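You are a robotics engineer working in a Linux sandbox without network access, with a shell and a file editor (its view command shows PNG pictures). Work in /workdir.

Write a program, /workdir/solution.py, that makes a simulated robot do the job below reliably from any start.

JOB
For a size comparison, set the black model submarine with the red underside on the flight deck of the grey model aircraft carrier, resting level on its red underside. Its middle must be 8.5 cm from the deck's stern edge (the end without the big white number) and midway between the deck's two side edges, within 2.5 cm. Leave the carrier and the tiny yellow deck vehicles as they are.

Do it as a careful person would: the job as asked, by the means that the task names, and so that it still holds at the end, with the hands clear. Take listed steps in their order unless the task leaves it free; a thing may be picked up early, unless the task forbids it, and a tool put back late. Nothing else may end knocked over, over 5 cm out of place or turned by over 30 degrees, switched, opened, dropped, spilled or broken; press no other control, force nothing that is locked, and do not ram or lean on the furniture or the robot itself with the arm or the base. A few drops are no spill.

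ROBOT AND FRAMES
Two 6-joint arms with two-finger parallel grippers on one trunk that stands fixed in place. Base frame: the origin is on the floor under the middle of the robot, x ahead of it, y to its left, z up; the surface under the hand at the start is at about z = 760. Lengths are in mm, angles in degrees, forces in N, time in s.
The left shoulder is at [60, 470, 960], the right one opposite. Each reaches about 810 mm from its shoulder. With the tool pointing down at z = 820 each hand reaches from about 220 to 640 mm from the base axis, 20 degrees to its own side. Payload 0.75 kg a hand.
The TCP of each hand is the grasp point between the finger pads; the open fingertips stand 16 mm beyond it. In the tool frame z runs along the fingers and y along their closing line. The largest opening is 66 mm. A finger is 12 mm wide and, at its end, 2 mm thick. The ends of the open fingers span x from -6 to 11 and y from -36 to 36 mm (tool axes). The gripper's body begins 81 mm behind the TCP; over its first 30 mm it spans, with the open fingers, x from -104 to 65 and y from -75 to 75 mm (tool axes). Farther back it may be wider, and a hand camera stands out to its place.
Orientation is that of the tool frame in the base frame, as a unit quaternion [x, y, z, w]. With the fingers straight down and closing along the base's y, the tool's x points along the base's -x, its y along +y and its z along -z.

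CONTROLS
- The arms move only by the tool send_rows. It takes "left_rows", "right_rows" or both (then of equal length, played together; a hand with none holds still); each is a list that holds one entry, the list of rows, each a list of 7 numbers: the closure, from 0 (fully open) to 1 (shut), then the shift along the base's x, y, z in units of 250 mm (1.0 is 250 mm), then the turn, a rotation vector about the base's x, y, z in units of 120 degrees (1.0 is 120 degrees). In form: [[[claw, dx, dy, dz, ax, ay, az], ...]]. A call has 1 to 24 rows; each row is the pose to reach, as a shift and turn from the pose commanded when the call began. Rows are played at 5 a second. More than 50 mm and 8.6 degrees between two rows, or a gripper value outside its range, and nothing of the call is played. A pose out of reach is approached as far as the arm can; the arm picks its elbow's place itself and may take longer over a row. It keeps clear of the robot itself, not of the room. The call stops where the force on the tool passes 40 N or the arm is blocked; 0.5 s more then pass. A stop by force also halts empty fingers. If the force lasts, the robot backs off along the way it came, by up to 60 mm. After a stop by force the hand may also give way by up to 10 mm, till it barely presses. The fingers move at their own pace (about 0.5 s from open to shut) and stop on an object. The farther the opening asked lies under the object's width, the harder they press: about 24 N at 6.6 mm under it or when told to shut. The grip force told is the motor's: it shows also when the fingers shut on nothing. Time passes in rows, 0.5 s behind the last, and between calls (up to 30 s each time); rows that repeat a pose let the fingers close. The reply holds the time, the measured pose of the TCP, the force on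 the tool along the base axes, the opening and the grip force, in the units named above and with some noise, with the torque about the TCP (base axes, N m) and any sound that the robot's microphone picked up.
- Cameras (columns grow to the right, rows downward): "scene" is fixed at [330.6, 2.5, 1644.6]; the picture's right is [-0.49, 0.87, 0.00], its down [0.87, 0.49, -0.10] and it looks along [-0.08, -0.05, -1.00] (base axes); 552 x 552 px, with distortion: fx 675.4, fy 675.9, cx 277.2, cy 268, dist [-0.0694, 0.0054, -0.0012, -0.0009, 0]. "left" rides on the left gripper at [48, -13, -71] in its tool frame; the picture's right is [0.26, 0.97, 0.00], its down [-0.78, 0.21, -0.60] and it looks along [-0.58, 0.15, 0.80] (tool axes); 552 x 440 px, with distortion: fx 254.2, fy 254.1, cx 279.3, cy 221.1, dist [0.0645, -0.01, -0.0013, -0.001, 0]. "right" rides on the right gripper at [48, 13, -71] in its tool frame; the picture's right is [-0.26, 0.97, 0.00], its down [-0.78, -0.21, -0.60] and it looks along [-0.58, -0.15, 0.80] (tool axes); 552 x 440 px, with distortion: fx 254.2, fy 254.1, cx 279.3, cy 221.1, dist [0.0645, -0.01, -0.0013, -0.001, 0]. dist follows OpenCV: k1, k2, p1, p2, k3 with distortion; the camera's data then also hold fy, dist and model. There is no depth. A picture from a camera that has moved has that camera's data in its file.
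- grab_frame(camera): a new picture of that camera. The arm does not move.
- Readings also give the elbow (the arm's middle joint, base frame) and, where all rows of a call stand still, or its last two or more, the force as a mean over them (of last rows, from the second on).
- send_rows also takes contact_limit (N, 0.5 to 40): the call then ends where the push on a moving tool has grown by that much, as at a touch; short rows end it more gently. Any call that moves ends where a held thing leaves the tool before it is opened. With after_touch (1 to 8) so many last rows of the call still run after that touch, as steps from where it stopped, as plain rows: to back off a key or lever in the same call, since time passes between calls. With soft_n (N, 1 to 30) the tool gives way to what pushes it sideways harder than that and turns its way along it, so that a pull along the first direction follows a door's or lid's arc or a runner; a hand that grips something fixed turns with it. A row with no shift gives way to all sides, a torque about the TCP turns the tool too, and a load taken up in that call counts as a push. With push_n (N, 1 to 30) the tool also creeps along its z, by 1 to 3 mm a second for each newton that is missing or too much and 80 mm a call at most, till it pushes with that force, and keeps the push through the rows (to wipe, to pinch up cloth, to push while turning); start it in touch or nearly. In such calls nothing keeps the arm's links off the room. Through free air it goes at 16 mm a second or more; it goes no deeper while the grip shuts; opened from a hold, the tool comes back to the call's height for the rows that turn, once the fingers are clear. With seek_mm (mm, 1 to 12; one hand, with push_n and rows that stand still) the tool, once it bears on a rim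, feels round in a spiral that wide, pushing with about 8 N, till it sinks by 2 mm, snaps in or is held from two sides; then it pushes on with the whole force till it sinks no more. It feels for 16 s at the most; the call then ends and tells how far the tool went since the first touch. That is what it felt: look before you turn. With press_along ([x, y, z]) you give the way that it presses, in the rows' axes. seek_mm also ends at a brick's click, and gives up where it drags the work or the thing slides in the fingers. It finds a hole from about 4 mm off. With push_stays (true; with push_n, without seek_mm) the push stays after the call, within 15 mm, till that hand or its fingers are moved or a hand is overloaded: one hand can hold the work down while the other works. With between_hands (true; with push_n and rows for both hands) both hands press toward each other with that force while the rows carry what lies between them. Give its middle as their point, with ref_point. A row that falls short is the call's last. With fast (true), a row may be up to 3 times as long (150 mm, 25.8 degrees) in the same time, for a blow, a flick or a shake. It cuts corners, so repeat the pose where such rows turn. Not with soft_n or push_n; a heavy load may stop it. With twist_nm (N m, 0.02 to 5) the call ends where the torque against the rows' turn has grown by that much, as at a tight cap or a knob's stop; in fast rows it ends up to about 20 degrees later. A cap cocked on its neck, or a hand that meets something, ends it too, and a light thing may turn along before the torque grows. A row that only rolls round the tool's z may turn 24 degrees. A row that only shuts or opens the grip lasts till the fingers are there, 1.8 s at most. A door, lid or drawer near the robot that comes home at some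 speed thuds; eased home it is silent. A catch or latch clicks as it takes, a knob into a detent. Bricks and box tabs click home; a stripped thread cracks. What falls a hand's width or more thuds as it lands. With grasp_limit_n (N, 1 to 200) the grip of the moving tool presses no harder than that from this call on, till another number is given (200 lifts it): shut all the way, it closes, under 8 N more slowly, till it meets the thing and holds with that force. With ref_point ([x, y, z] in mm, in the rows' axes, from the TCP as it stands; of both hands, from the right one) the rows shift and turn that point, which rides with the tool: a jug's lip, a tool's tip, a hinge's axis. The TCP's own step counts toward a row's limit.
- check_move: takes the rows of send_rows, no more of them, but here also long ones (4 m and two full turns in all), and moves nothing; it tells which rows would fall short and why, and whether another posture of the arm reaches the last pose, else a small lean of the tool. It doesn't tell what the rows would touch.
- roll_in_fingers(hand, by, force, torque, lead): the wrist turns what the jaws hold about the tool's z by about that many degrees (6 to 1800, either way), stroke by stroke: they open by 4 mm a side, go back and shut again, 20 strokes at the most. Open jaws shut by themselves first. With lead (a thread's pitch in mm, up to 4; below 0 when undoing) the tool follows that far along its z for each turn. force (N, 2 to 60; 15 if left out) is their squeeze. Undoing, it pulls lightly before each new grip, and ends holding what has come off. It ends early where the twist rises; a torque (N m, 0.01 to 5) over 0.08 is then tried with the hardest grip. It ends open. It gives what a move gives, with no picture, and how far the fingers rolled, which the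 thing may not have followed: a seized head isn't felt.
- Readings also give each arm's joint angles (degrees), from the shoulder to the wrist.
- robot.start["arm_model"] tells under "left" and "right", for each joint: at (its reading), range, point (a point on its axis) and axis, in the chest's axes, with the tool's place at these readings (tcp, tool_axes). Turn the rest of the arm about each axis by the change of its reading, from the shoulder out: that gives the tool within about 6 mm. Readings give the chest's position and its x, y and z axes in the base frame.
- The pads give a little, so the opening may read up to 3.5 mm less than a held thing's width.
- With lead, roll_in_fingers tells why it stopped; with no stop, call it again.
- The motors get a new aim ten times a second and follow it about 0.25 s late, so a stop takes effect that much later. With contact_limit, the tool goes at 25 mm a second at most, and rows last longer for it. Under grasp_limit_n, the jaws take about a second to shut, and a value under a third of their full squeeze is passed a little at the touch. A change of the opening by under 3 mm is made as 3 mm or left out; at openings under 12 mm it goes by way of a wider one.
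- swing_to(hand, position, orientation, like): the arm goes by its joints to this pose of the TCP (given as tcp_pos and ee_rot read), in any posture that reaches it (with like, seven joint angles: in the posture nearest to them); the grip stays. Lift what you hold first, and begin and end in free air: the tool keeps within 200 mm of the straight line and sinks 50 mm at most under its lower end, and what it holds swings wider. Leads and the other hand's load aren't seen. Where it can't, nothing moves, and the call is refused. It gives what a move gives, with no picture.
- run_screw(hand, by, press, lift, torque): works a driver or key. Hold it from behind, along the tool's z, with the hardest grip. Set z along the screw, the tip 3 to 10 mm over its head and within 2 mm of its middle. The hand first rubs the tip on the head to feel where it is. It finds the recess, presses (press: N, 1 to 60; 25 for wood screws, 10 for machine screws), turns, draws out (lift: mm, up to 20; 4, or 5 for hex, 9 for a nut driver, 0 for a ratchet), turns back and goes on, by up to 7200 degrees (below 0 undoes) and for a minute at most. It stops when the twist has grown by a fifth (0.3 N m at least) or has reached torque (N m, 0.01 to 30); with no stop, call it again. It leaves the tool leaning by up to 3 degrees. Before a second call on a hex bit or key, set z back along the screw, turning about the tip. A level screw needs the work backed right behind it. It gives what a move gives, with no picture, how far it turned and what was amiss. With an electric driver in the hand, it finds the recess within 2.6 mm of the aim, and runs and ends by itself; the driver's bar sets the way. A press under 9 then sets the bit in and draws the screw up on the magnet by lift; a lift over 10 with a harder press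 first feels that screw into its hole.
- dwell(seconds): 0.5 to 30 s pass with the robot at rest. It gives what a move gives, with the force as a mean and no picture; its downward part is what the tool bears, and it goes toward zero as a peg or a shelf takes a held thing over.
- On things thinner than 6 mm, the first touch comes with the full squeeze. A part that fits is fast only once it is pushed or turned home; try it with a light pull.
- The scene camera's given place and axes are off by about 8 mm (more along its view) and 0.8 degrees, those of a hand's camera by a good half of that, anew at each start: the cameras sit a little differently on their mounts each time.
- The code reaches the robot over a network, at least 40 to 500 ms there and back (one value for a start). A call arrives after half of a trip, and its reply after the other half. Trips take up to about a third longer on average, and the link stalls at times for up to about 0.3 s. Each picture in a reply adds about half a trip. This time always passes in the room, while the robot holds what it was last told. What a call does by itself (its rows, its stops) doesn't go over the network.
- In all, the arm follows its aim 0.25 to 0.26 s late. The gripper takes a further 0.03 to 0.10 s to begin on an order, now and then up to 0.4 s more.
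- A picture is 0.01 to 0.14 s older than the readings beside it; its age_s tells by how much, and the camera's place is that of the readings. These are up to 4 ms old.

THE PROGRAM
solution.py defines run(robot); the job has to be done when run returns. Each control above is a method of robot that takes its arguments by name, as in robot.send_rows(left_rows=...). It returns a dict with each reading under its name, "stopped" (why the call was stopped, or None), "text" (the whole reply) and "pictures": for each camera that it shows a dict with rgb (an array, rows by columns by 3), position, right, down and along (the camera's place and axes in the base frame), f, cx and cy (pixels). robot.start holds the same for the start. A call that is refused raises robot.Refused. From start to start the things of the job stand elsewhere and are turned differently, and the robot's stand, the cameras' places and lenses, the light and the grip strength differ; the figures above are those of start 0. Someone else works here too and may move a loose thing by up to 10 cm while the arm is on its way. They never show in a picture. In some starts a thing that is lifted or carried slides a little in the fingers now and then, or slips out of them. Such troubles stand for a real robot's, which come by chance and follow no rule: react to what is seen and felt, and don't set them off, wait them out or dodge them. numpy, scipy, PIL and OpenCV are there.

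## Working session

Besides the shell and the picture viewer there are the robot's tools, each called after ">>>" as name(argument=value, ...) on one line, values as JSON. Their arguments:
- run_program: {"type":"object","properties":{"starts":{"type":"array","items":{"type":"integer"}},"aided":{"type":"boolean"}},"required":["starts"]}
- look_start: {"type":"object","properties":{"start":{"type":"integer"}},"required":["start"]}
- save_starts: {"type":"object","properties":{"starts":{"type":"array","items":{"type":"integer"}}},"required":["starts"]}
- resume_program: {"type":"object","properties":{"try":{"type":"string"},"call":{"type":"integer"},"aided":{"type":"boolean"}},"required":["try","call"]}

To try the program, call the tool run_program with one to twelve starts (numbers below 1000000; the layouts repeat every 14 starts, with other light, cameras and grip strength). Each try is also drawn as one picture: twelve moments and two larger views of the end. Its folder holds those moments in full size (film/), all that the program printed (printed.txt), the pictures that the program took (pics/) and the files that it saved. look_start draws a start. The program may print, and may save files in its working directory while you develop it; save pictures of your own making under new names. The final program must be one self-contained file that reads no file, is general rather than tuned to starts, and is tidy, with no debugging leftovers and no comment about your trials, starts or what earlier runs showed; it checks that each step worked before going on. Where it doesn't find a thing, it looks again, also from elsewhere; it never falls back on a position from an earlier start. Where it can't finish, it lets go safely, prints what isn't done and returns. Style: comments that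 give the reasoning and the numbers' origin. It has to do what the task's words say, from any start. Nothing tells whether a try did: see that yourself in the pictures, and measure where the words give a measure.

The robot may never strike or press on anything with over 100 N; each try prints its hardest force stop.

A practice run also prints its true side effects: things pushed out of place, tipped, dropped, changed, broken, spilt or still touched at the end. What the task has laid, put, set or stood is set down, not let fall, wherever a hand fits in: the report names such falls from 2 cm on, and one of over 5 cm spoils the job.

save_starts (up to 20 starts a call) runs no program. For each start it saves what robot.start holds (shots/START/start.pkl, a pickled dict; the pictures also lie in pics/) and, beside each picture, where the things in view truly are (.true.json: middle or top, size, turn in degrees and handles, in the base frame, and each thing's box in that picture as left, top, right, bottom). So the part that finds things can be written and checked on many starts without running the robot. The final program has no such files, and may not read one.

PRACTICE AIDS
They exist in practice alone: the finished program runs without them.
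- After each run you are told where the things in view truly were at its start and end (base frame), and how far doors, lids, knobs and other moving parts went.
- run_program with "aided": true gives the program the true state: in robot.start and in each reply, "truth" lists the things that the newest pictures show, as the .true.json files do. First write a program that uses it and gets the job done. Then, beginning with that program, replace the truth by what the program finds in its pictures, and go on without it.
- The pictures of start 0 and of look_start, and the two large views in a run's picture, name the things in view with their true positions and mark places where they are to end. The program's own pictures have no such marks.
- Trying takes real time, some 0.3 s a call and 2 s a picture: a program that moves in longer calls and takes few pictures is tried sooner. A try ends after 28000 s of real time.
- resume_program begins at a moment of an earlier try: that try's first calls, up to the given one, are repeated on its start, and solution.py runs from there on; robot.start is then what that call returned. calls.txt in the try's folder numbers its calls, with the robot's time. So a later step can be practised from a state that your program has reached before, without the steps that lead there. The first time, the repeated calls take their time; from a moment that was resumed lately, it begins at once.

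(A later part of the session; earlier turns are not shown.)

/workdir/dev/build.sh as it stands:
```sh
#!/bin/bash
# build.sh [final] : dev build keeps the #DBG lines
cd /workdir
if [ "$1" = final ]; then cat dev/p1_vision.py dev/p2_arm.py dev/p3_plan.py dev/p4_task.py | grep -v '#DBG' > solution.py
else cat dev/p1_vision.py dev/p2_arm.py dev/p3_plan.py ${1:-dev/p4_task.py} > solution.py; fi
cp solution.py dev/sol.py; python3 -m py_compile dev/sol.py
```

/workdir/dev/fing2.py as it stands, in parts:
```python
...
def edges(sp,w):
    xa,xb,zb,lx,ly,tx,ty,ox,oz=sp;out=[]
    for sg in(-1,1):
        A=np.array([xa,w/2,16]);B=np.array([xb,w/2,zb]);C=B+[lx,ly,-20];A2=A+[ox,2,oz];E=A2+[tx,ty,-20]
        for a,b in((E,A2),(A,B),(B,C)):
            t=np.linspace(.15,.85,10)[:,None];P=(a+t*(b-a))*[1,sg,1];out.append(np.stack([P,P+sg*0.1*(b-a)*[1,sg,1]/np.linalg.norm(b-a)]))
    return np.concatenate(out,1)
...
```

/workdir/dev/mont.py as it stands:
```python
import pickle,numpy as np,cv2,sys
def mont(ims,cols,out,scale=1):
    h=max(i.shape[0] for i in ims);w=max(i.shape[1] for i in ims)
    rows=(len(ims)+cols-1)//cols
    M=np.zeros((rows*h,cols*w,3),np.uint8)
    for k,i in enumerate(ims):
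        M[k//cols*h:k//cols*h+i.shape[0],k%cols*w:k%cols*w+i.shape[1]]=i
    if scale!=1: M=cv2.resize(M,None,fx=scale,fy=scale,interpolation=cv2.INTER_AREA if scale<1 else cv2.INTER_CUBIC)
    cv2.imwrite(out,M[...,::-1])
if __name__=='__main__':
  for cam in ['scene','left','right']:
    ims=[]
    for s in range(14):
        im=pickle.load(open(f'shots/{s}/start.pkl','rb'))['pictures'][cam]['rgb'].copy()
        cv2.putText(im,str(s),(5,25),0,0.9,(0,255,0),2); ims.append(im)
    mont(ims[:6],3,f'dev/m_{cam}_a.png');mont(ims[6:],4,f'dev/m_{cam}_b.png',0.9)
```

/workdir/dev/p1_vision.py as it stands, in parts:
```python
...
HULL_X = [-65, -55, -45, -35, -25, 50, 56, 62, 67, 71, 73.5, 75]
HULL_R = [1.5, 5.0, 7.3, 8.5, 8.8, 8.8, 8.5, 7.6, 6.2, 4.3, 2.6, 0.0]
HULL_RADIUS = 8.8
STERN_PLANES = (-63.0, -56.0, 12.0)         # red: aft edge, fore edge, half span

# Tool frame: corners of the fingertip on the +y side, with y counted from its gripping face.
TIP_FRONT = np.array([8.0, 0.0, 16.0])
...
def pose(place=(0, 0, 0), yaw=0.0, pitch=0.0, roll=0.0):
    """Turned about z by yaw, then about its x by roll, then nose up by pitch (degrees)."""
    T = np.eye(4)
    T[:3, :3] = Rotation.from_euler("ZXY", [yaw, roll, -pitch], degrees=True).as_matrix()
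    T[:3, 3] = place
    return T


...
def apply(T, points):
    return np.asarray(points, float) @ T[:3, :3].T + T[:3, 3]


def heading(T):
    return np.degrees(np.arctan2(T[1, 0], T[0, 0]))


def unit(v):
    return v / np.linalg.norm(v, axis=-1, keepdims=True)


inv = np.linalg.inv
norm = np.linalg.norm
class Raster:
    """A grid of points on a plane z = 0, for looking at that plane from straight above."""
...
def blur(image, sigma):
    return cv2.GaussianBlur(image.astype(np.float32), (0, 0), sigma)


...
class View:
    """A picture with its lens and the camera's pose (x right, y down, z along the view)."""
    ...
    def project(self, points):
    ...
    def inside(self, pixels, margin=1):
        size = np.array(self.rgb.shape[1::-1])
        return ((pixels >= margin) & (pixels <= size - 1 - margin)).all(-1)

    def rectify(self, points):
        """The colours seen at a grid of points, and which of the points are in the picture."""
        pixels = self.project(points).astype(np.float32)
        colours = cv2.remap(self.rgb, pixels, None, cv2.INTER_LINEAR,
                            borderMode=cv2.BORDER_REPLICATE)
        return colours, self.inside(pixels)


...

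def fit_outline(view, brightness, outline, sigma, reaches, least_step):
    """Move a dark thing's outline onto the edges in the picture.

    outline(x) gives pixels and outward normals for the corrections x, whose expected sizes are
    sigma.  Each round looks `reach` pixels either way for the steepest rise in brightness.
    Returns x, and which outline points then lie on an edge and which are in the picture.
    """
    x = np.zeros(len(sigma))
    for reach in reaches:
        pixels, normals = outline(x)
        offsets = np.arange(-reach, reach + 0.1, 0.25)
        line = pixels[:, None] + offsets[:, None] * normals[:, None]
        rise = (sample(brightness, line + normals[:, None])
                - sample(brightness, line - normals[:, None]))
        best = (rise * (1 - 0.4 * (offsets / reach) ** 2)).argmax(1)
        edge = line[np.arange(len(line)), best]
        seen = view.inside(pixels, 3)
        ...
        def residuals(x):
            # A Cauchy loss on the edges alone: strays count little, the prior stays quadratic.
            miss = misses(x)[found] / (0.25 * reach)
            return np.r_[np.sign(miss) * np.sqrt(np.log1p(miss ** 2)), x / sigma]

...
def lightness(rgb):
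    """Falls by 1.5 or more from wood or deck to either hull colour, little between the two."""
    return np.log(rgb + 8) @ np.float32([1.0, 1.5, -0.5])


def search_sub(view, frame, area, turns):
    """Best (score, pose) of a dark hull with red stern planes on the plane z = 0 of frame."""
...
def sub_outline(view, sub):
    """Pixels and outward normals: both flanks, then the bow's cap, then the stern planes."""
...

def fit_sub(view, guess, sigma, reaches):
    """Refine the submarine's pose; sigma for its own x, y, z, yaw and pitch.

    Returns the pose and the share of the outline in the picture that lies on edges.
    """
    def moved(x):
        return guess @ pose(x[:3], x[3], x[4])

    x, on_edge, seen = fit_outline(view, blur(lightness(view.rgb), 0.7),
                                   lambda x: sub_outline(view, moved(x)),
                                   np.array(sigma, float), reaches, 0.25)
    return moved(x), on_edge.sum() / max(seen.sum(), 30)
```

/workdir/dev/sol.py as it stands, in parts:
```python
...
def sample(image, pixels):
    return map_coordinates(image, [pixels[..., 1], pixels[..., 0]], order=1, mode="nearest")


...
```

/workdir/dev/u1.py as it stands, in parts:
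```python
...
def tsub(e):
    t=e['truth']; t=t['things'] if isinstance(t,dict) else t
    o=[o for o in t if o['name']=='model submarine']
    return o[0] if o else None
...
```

View /workdir/dev/t.png

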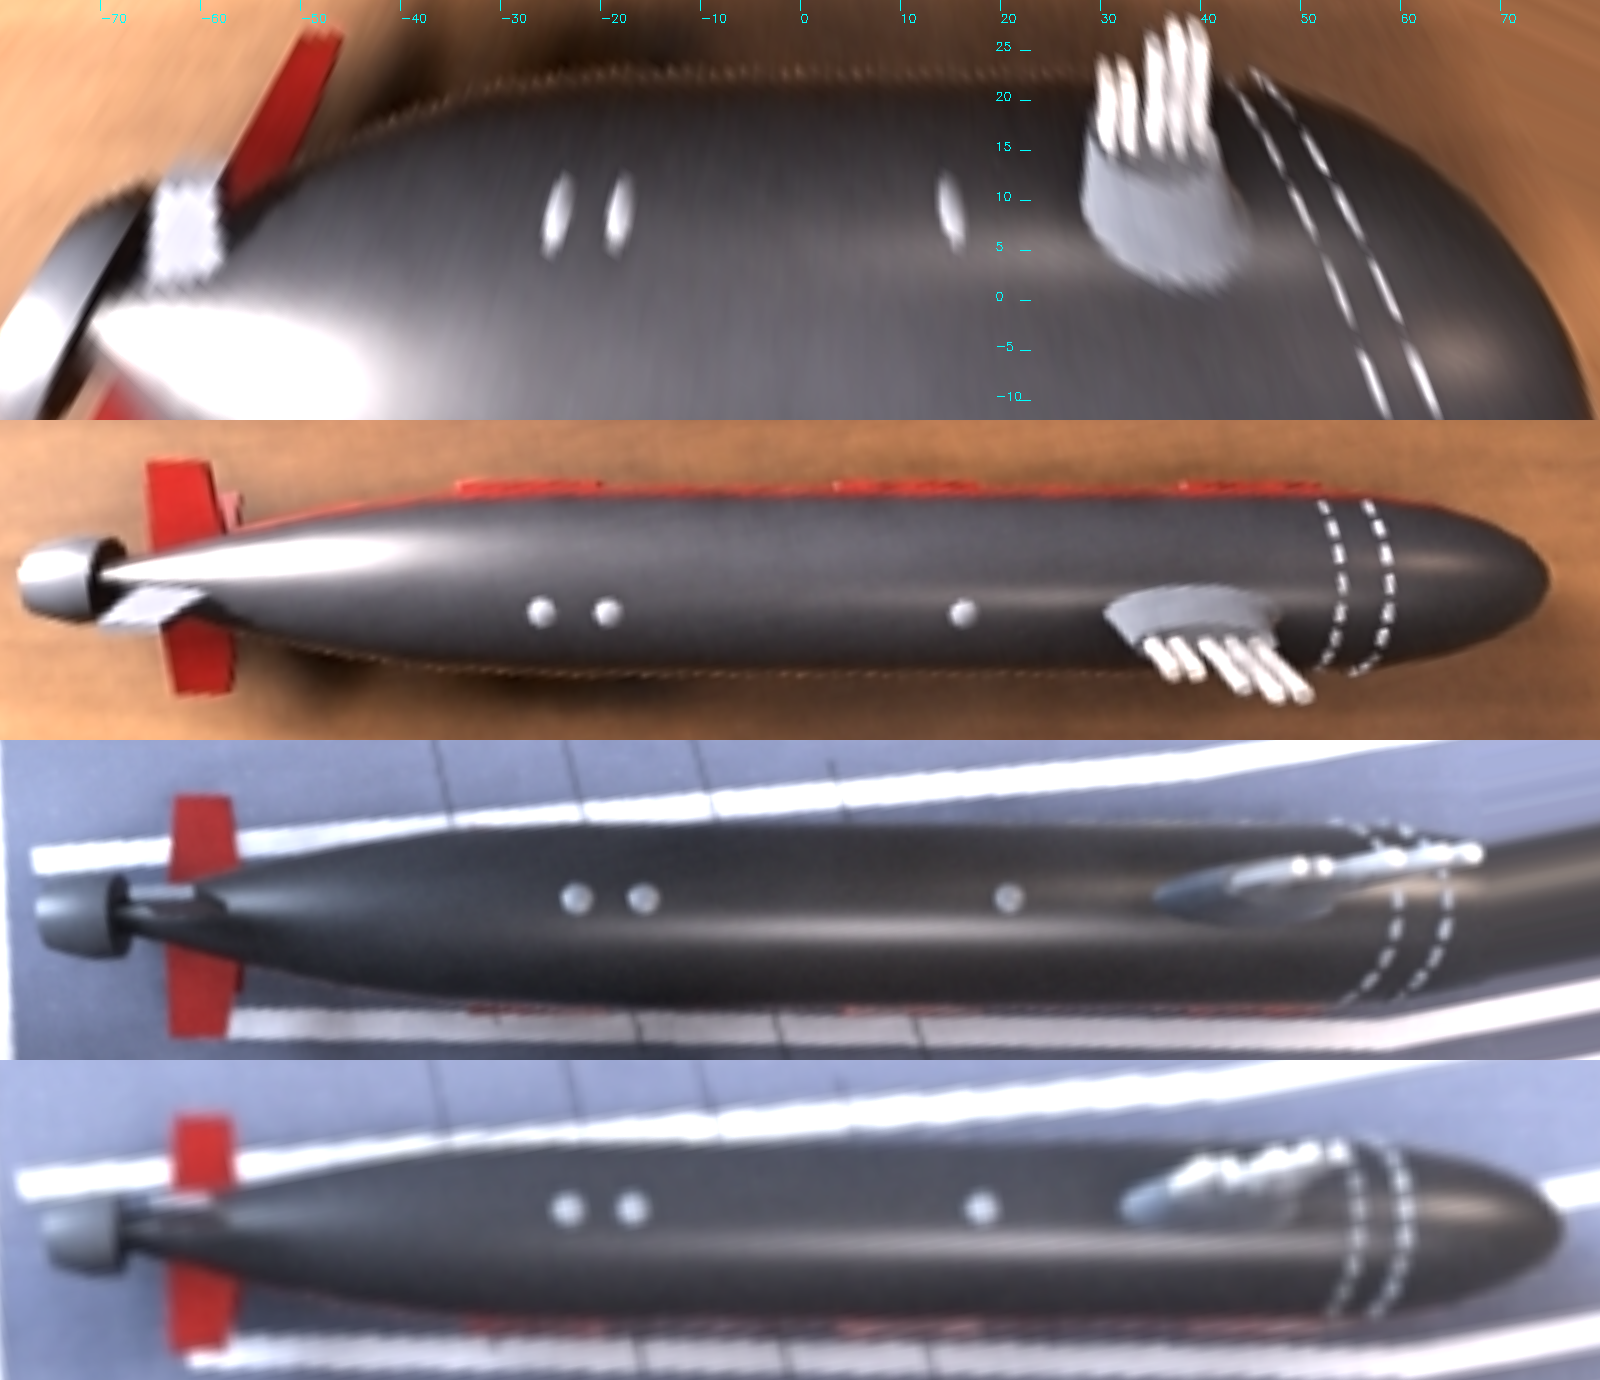

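```bash
cd /workdir; python3 - <<'E'
s=open('dev/p1_vision.py').read()
s=s.replace('''STERN_PLANES = (-63.0, -56.0, 12.0)         # red: aft edge, fore edge, half span
''','''STERN_PLANES = (-63.0, -56.0, 12.0)         # red: aft edge, fore edge, half span
HATCHES = np.array([(-24.5, 0, 9.0), (-18.5, 0, 9.0), (14.5, 0, 9.0)])      # light, on top
''')
s=s.replace('''def unit(v):''','''def pitch_of(T):
    return np.degrees(np.arcsin(T[2, 0]))


def roll_of(T):
    return np.degrees(np.arctan2(T[2, 1], T[2, 2]))


def unit(v):''')
s=s.replace('''def fit_outline(view, brightness, outline, sigma, reaches, least_step):''','''def fit_outline(view, brightness, outline, sigma, reaches, least_step, marks=lambda x: []):''')
s=s.replace('''    Returns x, and which outline points''','''    marks(x) gives further misses to be made small, in units of their expected error.
    Returns x, and which outline points''')
s=s.replace("np.log1p(miss ** 2)), x / sigma]","np.log1p(miss ** 2)), marks(x), x / sigma]")
a=s.index('def fit_sub(')
s=s[:a]+'''def hull_skin(view, sub, x):
    """The hull's visible side unrolled: its colours, its points, and the roll of each row."""
    eye = apply(inv(sub), view.eye)
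    rolls = np.degrees(np.arctan2(-eye[1], eye[2])) + np.arange(-66, 66.1, 1.5)
    x, angle = np.meshgrid(x, np.radians(rolls))
    radius = np.interp(x, HULL_X, HULL_R)
    points = apply(sub, np.stack([x, -radius * np.sin(angle), radius * np.cos(angle)], -1))
    return view.rectify(points)[0], points, rolls


def find_hatches(view, sub):
    """The pixels of the three hatches and the roll that they show, or None."""
    x = np.arange(-40, 30, 0.25)
    colours, points, rolls = hull_skin(view, sub, x)
    # Glints run along the hull, so only what is short that way counts: a hatch is 3 mm wide.
    green = blur(np.log(colours[..., 1] + 15), 1.5)
    spots = cv2.morphologyEx(green, cv2.MORPH_TOPHAT, np.ones((1, 19), np.uint8))
    strength = blur(spots, 3) - blur(spots, 9)
    shift, scale = np.meshgrid(np.arange(-11, 11, 0.25), np.arange(0.9, 1.105, 0.01))
    columns = np.searchsorted(x, shift.reshape(-1, 1) + scale.reshape(-1, 1) * HATCHES[:, 0])
    each = strength[:, columns]
    row, best = np.unravel_index((each.min(-1) + each.mean(-1)).argmax(), each.shape[:2])
    if each[row, best].min() < 0.04:
        return None
    centres = []
    for column in columns[best]:
        window = np.s_[max(row - 9, 0):row + 10, max(column - 9, 0):column + 10]
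        peak = spots[window].max()
        weight = np.clip(spots[window] - 0.3 * peak, 0, 0.3 * peak)
        centres.append(np.average(points[window].reshape(-1, 3), 0, weight.ravel()))
    return view.project(np.array(centres)), rolls[row]


def fit_sub(view, guess, sigma, reaches=(8, 5, 3)):
    """Refine the submarine's pose; sigma for its x, y, z, yaw and pitch, whatever its roll.

    Returns the pose, the share of the outline in the picture that lies on edges, and whether the
    hatches were seen.  Without them the roll is the guess's and the distance is rough.
    """
    def unrolled(T):
        return pose(T[:3, 3], heading(T), pitch_of(T))

    def moved(x):
        return start @ pose(x[:3], x[3], x[4]) @ pose(roll=roll + x[5])

    # Anything far brighter than the hull is levelled, or the deck's lines would pass for edges.
    brightness = lightness(view.rgb)
    hull = np.median(lightness(hull_skin(view, guess, np.arange(-40.0, 50))[0]))
    brightness = blur(np.minimum(brightness, hull + 1.6), 0.7)
    start, roll = unrolled(guess), roll_of(guess)
    x, on_edge, seen = fit_outline(view, brightness, lambda x: sub_outline(view, moved(x)),
                                   np.r_[sigma, 0.1], reaches, 0.25)
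    hatches = find_hatches(view, unrolled(moved(x)))
    if hatches is not None:
        pixels, roll = hatches
        x, on_edge, seen = fit_outline(
            view, brightness, lambda x: sub_outline(view, moved(x)), np.r_[sigma, 10], (3, 2, 2),
            0.25, lambda x: (view.project(apply(moved(x), HATCHES)) - pixels).ravel() / 0.25, x)
    return moved(x), on_edge.sum() / max(seen.sum(), 30), hatches is not None
'''
s=s.replace('''def fit_outline(view, brightness, outline, sigma, reaches, least_step, marks=lambda x: []):''','''def fit_outline(view, brightness, outline, sigma, reaches, least_step, marks=lambda x: [], x=0):''')
s=s.replace('''    x = np.zeros(len(sigma))
    for reach''','''    x = x + np.zeros(len(sigma))
    for reach''')
open('dev/p1_vision.py','w').write(s)
E
dev/build.sh; cat > dev/u3.py <<'E'
from u1 import *
import glob,sol
from multiprocessing import Pool
np.set_printoptions(suppress=True,precision=1,linewidth=200)
def one(a):
    f,i=a;e=pickle.load(open(f,'rb'))[i];o=tsub(e)
    if o is None or e['cam']=='scene': return
    v=View(e['pic']);g=pose(np.array(o['centre'])-(0,0,8.2),o['yaw']+180)
    px=v.project(apply(g,[(-60,0,0),(30,0,0)]))
    if not v.inside(px).all() or norm(apply(inv(g),v.eye)[1])>60 :return
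    sc,r=search_sub(v,g,Raster(-110,110,-100,100,1.0),range(-8,9,2))
    s,q,ok=fit_sub(v,r,(5,5,8,3,4))
    return dict(f=f,i=i,s=s,q=q,ok=ok,sc=sc,o=o,eye=apply(inv(s),v.eye),g=g)
if __name__=='__main__':
    A=[(f,i) for f in sorted(glob.glob('/workdir/runs/00[3467]*/log.pkl')) for i in range(len(pickle.load(open(f,'rb'))))]
    R=[r for r in Pool(4).map(one,A) if r]
    pickle.dump(R,open('/tmp/fits.pkl','wb'))
    for r in R: print(r['f'][14:-8],r['i'],'sc%.2f q%.2f'%(r['sc'],r['q']),int(r['ok']),'eye',r['eye'].round(),'tilt',r['o']['tilt'],'roll %.1f pitch %.1f'%(roll_of(r['s']),pitch_of(r['s'])),'d',(inv(r['g'])@r['s'])[:3,3])
E
nproc; cd dev; time python3 u3.py
```

```text
2
003_start0 1 sc0.71 q0.94 1 eye [-41.   2. 341.] tilt 0 roll -3.1 pitch -1.2 d [-3.1 -5.2 -1. ]
003_start0 2 sc0.69 q0.93 1 eye [  9.  12. 248.] tilt 0 roll -1.3 pitch -0.3 d [-2.9 -2.  -2.7]
003_start0 3 sc0.70 q0.94 1 eye [  6.   7. 179.] tilt 0 roll -1.4 pitch -0.6 d [-2.  -0.1 -2.9]
003_start0 4 sc0.53 q0.82 1 eye [-59.  61. 129.] tilt 11 roll 7.4 pitch -0.3 d [-1.6  1.4 -2.9]
004_start10 13 sc0.79 q0.96 1 eye [-13.  14. 312.] tilt 0 roll 2.3 pitch -1.3 d [ 2.2  8.3 -0.6]
004_start10 14 sc0.77 q0.96 1 eye [ -9.  20. 239.] tilt 0 roll 3.0 pitch -1.2 d [ 1.5  3.  -2.5]
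004_start10 15 sc0.78 q0.96 1 eye [ -8.  18. 189.] tilt 0 roll 2.1 pitch -1.2 d [ 0.8 -0.5 -2.6]
004_start10 16 sc0.76 q0.94 1 eye [ -7.  18. 159.] tilt 0 roll 2.2 pitch -0.9 d [ 1.  -2.7 -3. ]
004_start10 17 sc0.76 q0.91 1 eye [ -6.  18. 139.] tilt 0 roll 1.9 pitch -1.1 d [ 0.5 -3.9 -2.9]
004_start11 13 sc0.76 q0.95 1 eye [ 12.   2. 288.] tilt 0 roll -6.7 pitch 3.8 d [ 12.1 -19.3  10. ]
004_start11 14 sc0.78 q0.95 1 eye [  9.  -4. 230.] tilt 0 roll -6.2 pitch 3.4 d [ 5.8 -8.9  7.4]
004_start11 15 sc0.80 q0.95 1 eye [  9.  -7. 181.] tilt 0 roll -6.4 pitch 3.1 d [ 1.2 -1.2  6.4]
004_start11 16 sc0.79 q0.99 1 eye [ 11.  -8. 152.] tilt 0 roll -6.4 pitch 3.0 d [-1.2  3.1  6.1]
004_start11 17 sc0.76 q1.00 1 eye [ 10.  -9. 132.] tilt 0 roll -6.0 pitch 2.9 d [-3.1  6.1  5.5]
004_start3 13 sc0.80 q0.96 1 eye [ -3.   8. 304.] tilt 0 roll -1.2 pitch -0.4 d [ 1.8 -0.2 -2.8]
004_start3 14 sc0.78 q0.95 1 eye [ -4.   8. 245.] tilt 0 roll -0.8 pitch -0.2 d [ 1.5  0.7 -3.4]
004_start3 15 sc0.77 q0.95 1 eye [ -2.  10. 194.] tilt 0 roll -0.3 pitch -0.1 d [ 0.9  1.8 -4.2]
004_start3 16 sc0.76 q0.96 1 eye [ -3.  10. 164.] tilt 0 roll 0.2 pitch -0.2 d [ 0.7  2.2 -4. ]
004_start3 17 sc0.77 q0.97 1 eye [ -2.  10. 144.] tilt 0 roll 0.3 pitch -0.2 d [ 0.3  2.5 -4.3]
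004_start8 13 sc0.75 q0.96 1 eye [ -7. -11. 318.] tilt 0 roll -1.5 pitch 2.7 d [ 20.3 -10.6  -6.7]
004_start8 14 sc0.74 q0.93 1 eye [ -2.  -6. 242.] tilt 0 roll -0.3 pitch 2.9 d [15.8 -9.5 -7.6]
004_start8 15 sc0.71 q0.80 1 eye [ -1.  -4. 192.] tilt 0 roll 0.5 pitch 2.9 d [12.4 -9.1 -8.1]
004_start8 16 sc0.69 q0.86 1 eye [ -0.  -2. 163.] tilt 0 roll 1.2 pitch 3.1 d [10.7 -8.8 -8.4]
004_start8 17 sc0.67 q0.93 1 eye [  0.  -2. 143.] tilt 0 roll 1.4 pitch 3.1 d [ 9.5 -8.3 -8.2]
004_start9 13 sc0.81 q0.94 1 eye [-10.  14. 289.] tilt 0 roll 0.3 pitch 0.6 d [16.9  2.4  8.8]
004_start9 14 sc0.78 q0.94 1 eye [-10.  13. 231.] tilt 0 roll 0.8 pitch 0.7 d [14.4  2.1  8.7]
004_start9 15 sc0.81 q0.95 1 eye [-11.  14. 183.] tilt 0 roll 1.3 pitch 0.4 d [12.5  2.   8. ]
004_start9 16 sc0.79 q0.94 1 eye [-11.  13. 154.] tilt 0 roll 1.5 pitch 0.4 d [11.2  1.6  7.6]
004_start9 17 sc0.78 q0.95 1 eye [ -9.  13. 133.] tilt 0 roll 1.6 pitch 0.3 d [10.5  1.5  7.4]
006_start3 2 sc0.77 q0.96 1 eye [-10.   9. 293.] tilt 0 roll -1.4 pitch -0.4 d [ 1.7 -0.1 -3. ]
006_start3 3 sc0.78 q0.96 1 eye [ -5.  12. 209.] tilt 0 roll -0.9 pitch -0.1 d [ 0.8  1.  -3.7]
006_start3 4 sc0.76 q0.96 1 eye [ -2.  14. 154.] tilt 0 roll -0.3 pitch -0.0 d [ 0.5  1.8 -4.6]
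006_start3 5 sc0.79 q0.95 1 eye [ -3.  13. 128.] tilt 0 roll -0.1 pitch -0.0 d [-0.1  2.3 -4.2]
006_start3 6 sc0.75 q0.90 1 eye [ -3.  12. 116.] tilt 0 roll -0.5 pitch 0.1 d [-0.1  2.4 -4.7]
006_start3 7 sc0.09 q0.49 0 eye [-71.  12. 109.] tilt 7 roll -0.0 pitch -5.3 d [55.9  3.7 -4.2]
007_start2 3 sc0.75 q0.90 1 eye [-38. -43. 207.] tilt 0 roll -2.7 pitch -0.6 d [ 2.3 -2.9 -3.5]
007_start2 4 sc0.73 q0.91 1 eye [-33. -27. 152.] tilt 0 roll -2.5 pitch -0.6 d [ 2.8 -2.2 -2.8]
007_start2 5 sc0.77 q0.93 1 eye [-32. -22. 126.] tilt 0 roll -2.7 pitch -0.3 d [ 3.3 -1.2 -2.5]
007_start2 6 sc0.68 q0.91 1 eye [-33. -14.  98.] tilt 0 roll -2.9 pitch -0.3 d [ 3.1 -1.4 -2.5]
007_start2 7 sc0.51 q0.87 1 eye [-33. -17.  97.] tilt 4 roll -5.7 pitch -0.5 d [ 3.4 -2.1 -2.3]
007_start2 8 sc0.54 q0.87 1 eye [-32. -19.  97.] tilt 4 roll -6.7 pitch -0.8 d [ 3.4 -1.7 -2.6]
007_start2 9 sc0.43 q0.84 1 eye [-32. -19.  97.] tilt 4 roll -6.9 pitch -1.0 d [ 3.2 -1.2 -2.6]
007_start2 10 sc0.47 q0.84 1 eye [-32. -19.  97.] tilt 4 roll -6.8 pitch -0.1 d [ 4.6 -2.4 -2.2]
007_start2 11 sc0.31 q0.86 1 eye [-32. -19.  97.] tilt 4 roll -6.8 pitch 1.0 d [ 3.8 -2.8 -3.2]
007_start2 12 sc0.28 q0.84 1 eye [-32. -19.  97.] tilt 4 roll -7.1 pitch 0.5 d [ 4.2 -1.8 -3.6]
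007_start2 13 sc0.26 q0.75 1 eye [-35. -20.  95.] tilt 3 roll -7.4 pitch -0.9 d [ 3.5 -2.2 -2. ]
007_start2 14 sc0.37 q0.82 1 eye [-34. -18.  98.] tilt 3 roll -6.0 pitch -0.3 d [ 4.  -2.  -2.8]
007_start2 15 sc0.35 q0.60 1 eye [-30. -68. 154.] tilt 5 roll -16.9 pitch 0.8 d [ 3.6 -5.9 -0.6]
007_start3 2 sc0.78 q0.96 1 eye [-10.   7. 294.] tilt 0 roll -1.5 pitch -0.6 d [ 1.4  0.  -3.3]
007_start3 3 sc0.76 q0.96 1 eye [ -7.   8. 207.] tilt 0 roll -0.7 pitch -0.2 d [ 0.7  1.4 -4. ]
007_start3 4 sc0.55 q0.89 1 eye [-68.  38. 153.] tilt 14 roll 14.3 pitch -0.0 d [-0.   5.1 -4.9]
007_start3 5 sc0.76 q0.93 1 eye [ -2.  81. 283.] tilt 14 roll 12.8 pitch -0.0 d [ 1.7  2.1 -3.7]
007_start3 6 sc0.77 q0.89 1 eye [ -6.  53. 203.] tilt 14 roll 12.3 pitch -0.1 d [ 1.2  3.3 -4.6]
007_start3 7 sc0.74 q0.88 1 eye [ -4.  46. 148.] tilt 14 roll 13.6 pitch -0.1 d [ 0.6  4.2 -4.5]
007_start3 8 sc0.75 q0.90 1 eye [ -4.  41. 119.] tilt 14 roll 13.2 pitch 0.0 d [ 0.4  4.4 -4.4]
007_start3 9 sc0.67 q0.86 1 eye [-4. 35. 92.] tilt 14 roll 13.2 pitch -0.3 d [ 0.1  4.5 -4.8]
007_start3 10 sc0.52 q0.87 1 eye [-5. 37. 91.] tilt 15 roll 14.6 pitch -0.4 d [ 0.1  4.6 -4.6]
007_start3 11 sc0.52 q0.80 1 eye [-4. 37. 91.] tilt 15 roll 14.3 pitch 0.1 d [ 0.5  4.  -4.7]
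007_start3 12 sc0.49 q0.78 1 eye [-4. 36. 92.] tilt 16 roll 14.2 pitch -0.2 d [ 0.2  3.8 -5.1]
007_start3 13 sc0.55 q0.71 1 eye [-2. 35. 92.] tilt 16 roll 13.6 pitch 1.7 d [ 0.2  3.3 -5.3]
007_start3 14 sc0.45 q0.76 1 eye [-6. 36. 92.] tilt 15 roll 13.9 pitch -0.8 d [ 0.6  3.8 -4.5]
007_start3 15 sc0.33 q0.80 1 eye [-5. 36. 92.] tilt 15 roll 13.9 pitch -0.6 d [ 0.4  3.9 -4.4]
007_start3 16 sc0.28 q0.78 1 eye [-5. 35. 92.] tilt 15 roll 13.8 pitch -0.1 d [ 0.8  3.6 -4.4]
007_start3 17 sc0.14 q0.76 1 eye [ -4. -18.  97.] tilt 19 roll -19.0 pitch -0.2 d [ 0.5 -1.  -4.1]
007_start8 2 sc0.79 q0.94 1 eye [-44. -15. 280.] tilt 0 roll -0.8 pitch 2.6 d [20.6 -8.4  0.7]
007_start8 3 sc0.79 q0.89 1 eye [-45. -11. 198.] tilt 0 roll 0.4 pitch 3.0 d [15.6 -8.8 -0.4]
real	0m14.384s
user	0m25.432s
sys	0m1.238s
```

```bash
cd /workdir/dev; cat > u4.py <<'E'
from u1 import *
import sol
np.set_printoptions(suppress=True,precision=2,linewidth=200)
R=[r for r in pickle.load(open('/tmp/fits.pkl','rb')) if r['q']>0.86 and r['sc']>0.6 and norm(r['eye'])<260]
logs={};D=[]
for r in R:
    L=logs.setdefault(r['f'],None) or pickle.load(open(r['f'],'rb'));logs[r['f']]=L
    v=View(L[r['i']]['pic']);s=r['s'];b=lightness(v.rgb);hull=np.median(lightness(hull_skin(v,s,np.arange(-40.0,50))[0]));b=blur(np.minimum(b,hull+1.6),0.7)
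    px,n=sub_outline(v,s);off=np.arange(-2.5,2.51,0.1);line=px[:,None]+off[:,None]*n[:,None]
    rise=sample(b,line+n[:,None])-sample(b,line-n[:,None]);k=rise.argmax(1);ok=v.inside(px,3)&(rise.max(1)>0.3)&(k>0)&(k<len(off)-1)
    h=find_hatches(v,s)[0];D.append((v,s,line[np.arange(len(k)),k],n,ok,h))
print(len(D))
X0=np.array([-65,-55,-45,-35,-25,50,56,62,67,71,73.5,75.]);R0=np.array(HULL_R)
def shape(p):
    r=R0.copy();r[1:4]+=p[:3];r[4:6]+=p[3];r[6:11]+=p[4:9];sol.HULL_R=list(r)
    sol.STERN_PLANES=(-63.0,-56+p[9],12.);H=HATCHES.copy();H[:,0]+=p[10:13];H[:,2]+=p[13];return r,H
def res(z):
    r,H=shape(z[:14]);out=[]
    for (v,s,e,n,ok,h),x in zip(D,z[14:].reshape(-1,6)):
        T=s@pose(x[:3],x[3],x[4],x[5]);m=((sol.sub_outline(v,T)[0]-e)*n).sum(1)*ok
        out+=[m/0.3,(v.project(apply(T,H))-h).ravel()/0.15]
    return np.concatenate(out+[z[:14]/1.0])
N=len(D[0][4])+6;S=np.zeros((N*len(D)+14,14+6*len(D)),int);S[:,:14]=1
for k in range(len(D)):S[k*N:(k+1)*N,14+6*k:20+6*k]=1
z=least_squares(res,np.zeros(14+6*len(D)),jac_sparsity=S,loss='soft_l1',max_nfev=40,x_scale='jac').x
print(shape(z[:14]),sol.STERN_PLANES);m=res(z)[:-14].reshape(len(D),N);print(np.median(m,0)*0.3)
for r,d,x in zip(R,D,z[14:].reshape(-1,6)):
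    T=d[1]@pose(x[:3],x[3],x[4],x[5]);print(r['f'][14:-8],r['i'],round(norm(r['eye'])),'z %.1f roll %.1f pitch %.1f'%((inv(r['g'])@T)[2,3],roll_of(T),pitch_of(T)),end=' | ')
E
time python3 u4.py
```

```text
34
(array([1.5 , 5.29, 7.16, 8.5 , 8.93, 8.93, 8.62, 7.77, 6.56, 4.56, 2.7 , 0.  ]), array([[-24.15,   0.  ,   9.29],
       [-18.15,   0.  ,   9.29],
       [ 14.73,   0.  ,   9.29]])) (-63.0, np.float64(-56.58852602181899), 12.0)
[-0.08  0.   -0.09 -0.12  0.   -0.35 -0.09 -0.14  0.    0.03  0.    0.05  0.01 -0.01 -0.09 -0.01 -0.01  0.    0.04  0.04  0.01 -0.01 -0.09  0.    0.03  0.55  0.15 -0.26 -0.08 -0.05 -0.1  -0.02 -0.02
  0.06  0.03 -0.1   0.06  0.04  0.07 -0.15 -0.2  -0.13 -0.04 -0.11 -0.04 -0.01 -0.08 -0.   -0.29 -0.15 -0.37 -0.1   0.05 -0.02  0.12 -0.03 -0.05 -0.08 -0.14  0.45  0.35 -0.07  0.09  0.12  0.02  0.03
  0.01 -0.    0.21  0.    0.01  0.   -0.17  0.   -0.02 -0.29  0.05  0.02  0.1   0.3  -0.11  0.03 -0.03  0.    0.25 -0.  ]
003_start0 2 249 z -3.3 roll -1.4 pitch -0.1 | 003_start0 3 180 z -3.5 roll -1.5 pitch -0.1 | 004_start10 14 240 z -3.3 roll 2.9 pitch -0.6 | 004_start10 15 190 z -3.1 roll 2.3 pitch -0.8 | 004_start10 16 160 z -3.4 roll 2.5 pitch -0.6 | 004_start10 17 140 z -3.2 roll 2.0 pitch -0.9 | 004_start11 14 231 z 7.1 roll -6.2 pitch 3.7 | 004_start11 15 181 z 5.9 roll -6.3 pitch 3.5 | 004_start11 16 153 z 5.6 roll -6.4 pitch 3.5 | 004_start11 17 133 z 5.1 roll -5.8 pitch 3.3 | 004_start3 14 245 z -4.2 roll -0.8 pitch 0.3 | 004_start3 15 194 z -4.7 roll -0.5 pitch 0.2 | 004_start3 16 164 z -4.5 roll 0.0 pitch 0.3 | 004_start3 17 145 z -4.7 roll 0.1 pitch 0.2 | 004_start8 14 243 z -8.3 roll -0.5 pitch 3.5 | 004_start8 16 163 z -8.9 roll 0.8 pitch 3.6 | 004_start8 17 143 z -8.7 roll 1.1 pitch 3.6 | 004_start9 14 232 z 8.1 roll 0.7 pitch 1.3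 | 004_start9 15 184 z 7.2 roll 1.1 pitch 1.0 | 004_start9 16 155 z 7.1 roll 1.3 pitch 0.8 | 004_start9 17 134 z 6.9 roll 1.4 pitch 0.7 | 006_start3 3 210 z -4.4 roll -1.0 pitch 0.4 | 006_start3 4 155 z -5.0 roll -0.6 pitch 0.3 | 006_start3 5 129 z -4.7 roll -0.1 pitch 0.4 | 006_start3 6 117 z -5.1 roll -0.2 pitch 0.4 | 007_start2 3 215 z -4.1 roll -2.1 pitch -0.2 | 007_start2 4 158 z -3.2 roll -2.2 pitch -0.2 | 007_start2 5 132 z -3.0 roll -2.3 pitch 0.1 | 007_start2 6 104 z -3.0 roll -2.9 pitch 0.1 | 007_start3 3 207 z -4.8 roll -0.8 pitch 0.4 | 007_start3 6 210 z -5.1 roll 11.9 pitch 0.4 | 007_start3 7 155 z -4.8 roll 13.1 pitch 0.3 | 007_start3 8 126 z -4.9 roll 12.6 pitch 0.5 | 007_start8 3 203 z -1.3 roll 0.5 pitch 3.6 | 
real	0m3.930s
user	0m3.867s
sys	0m0.244s
```

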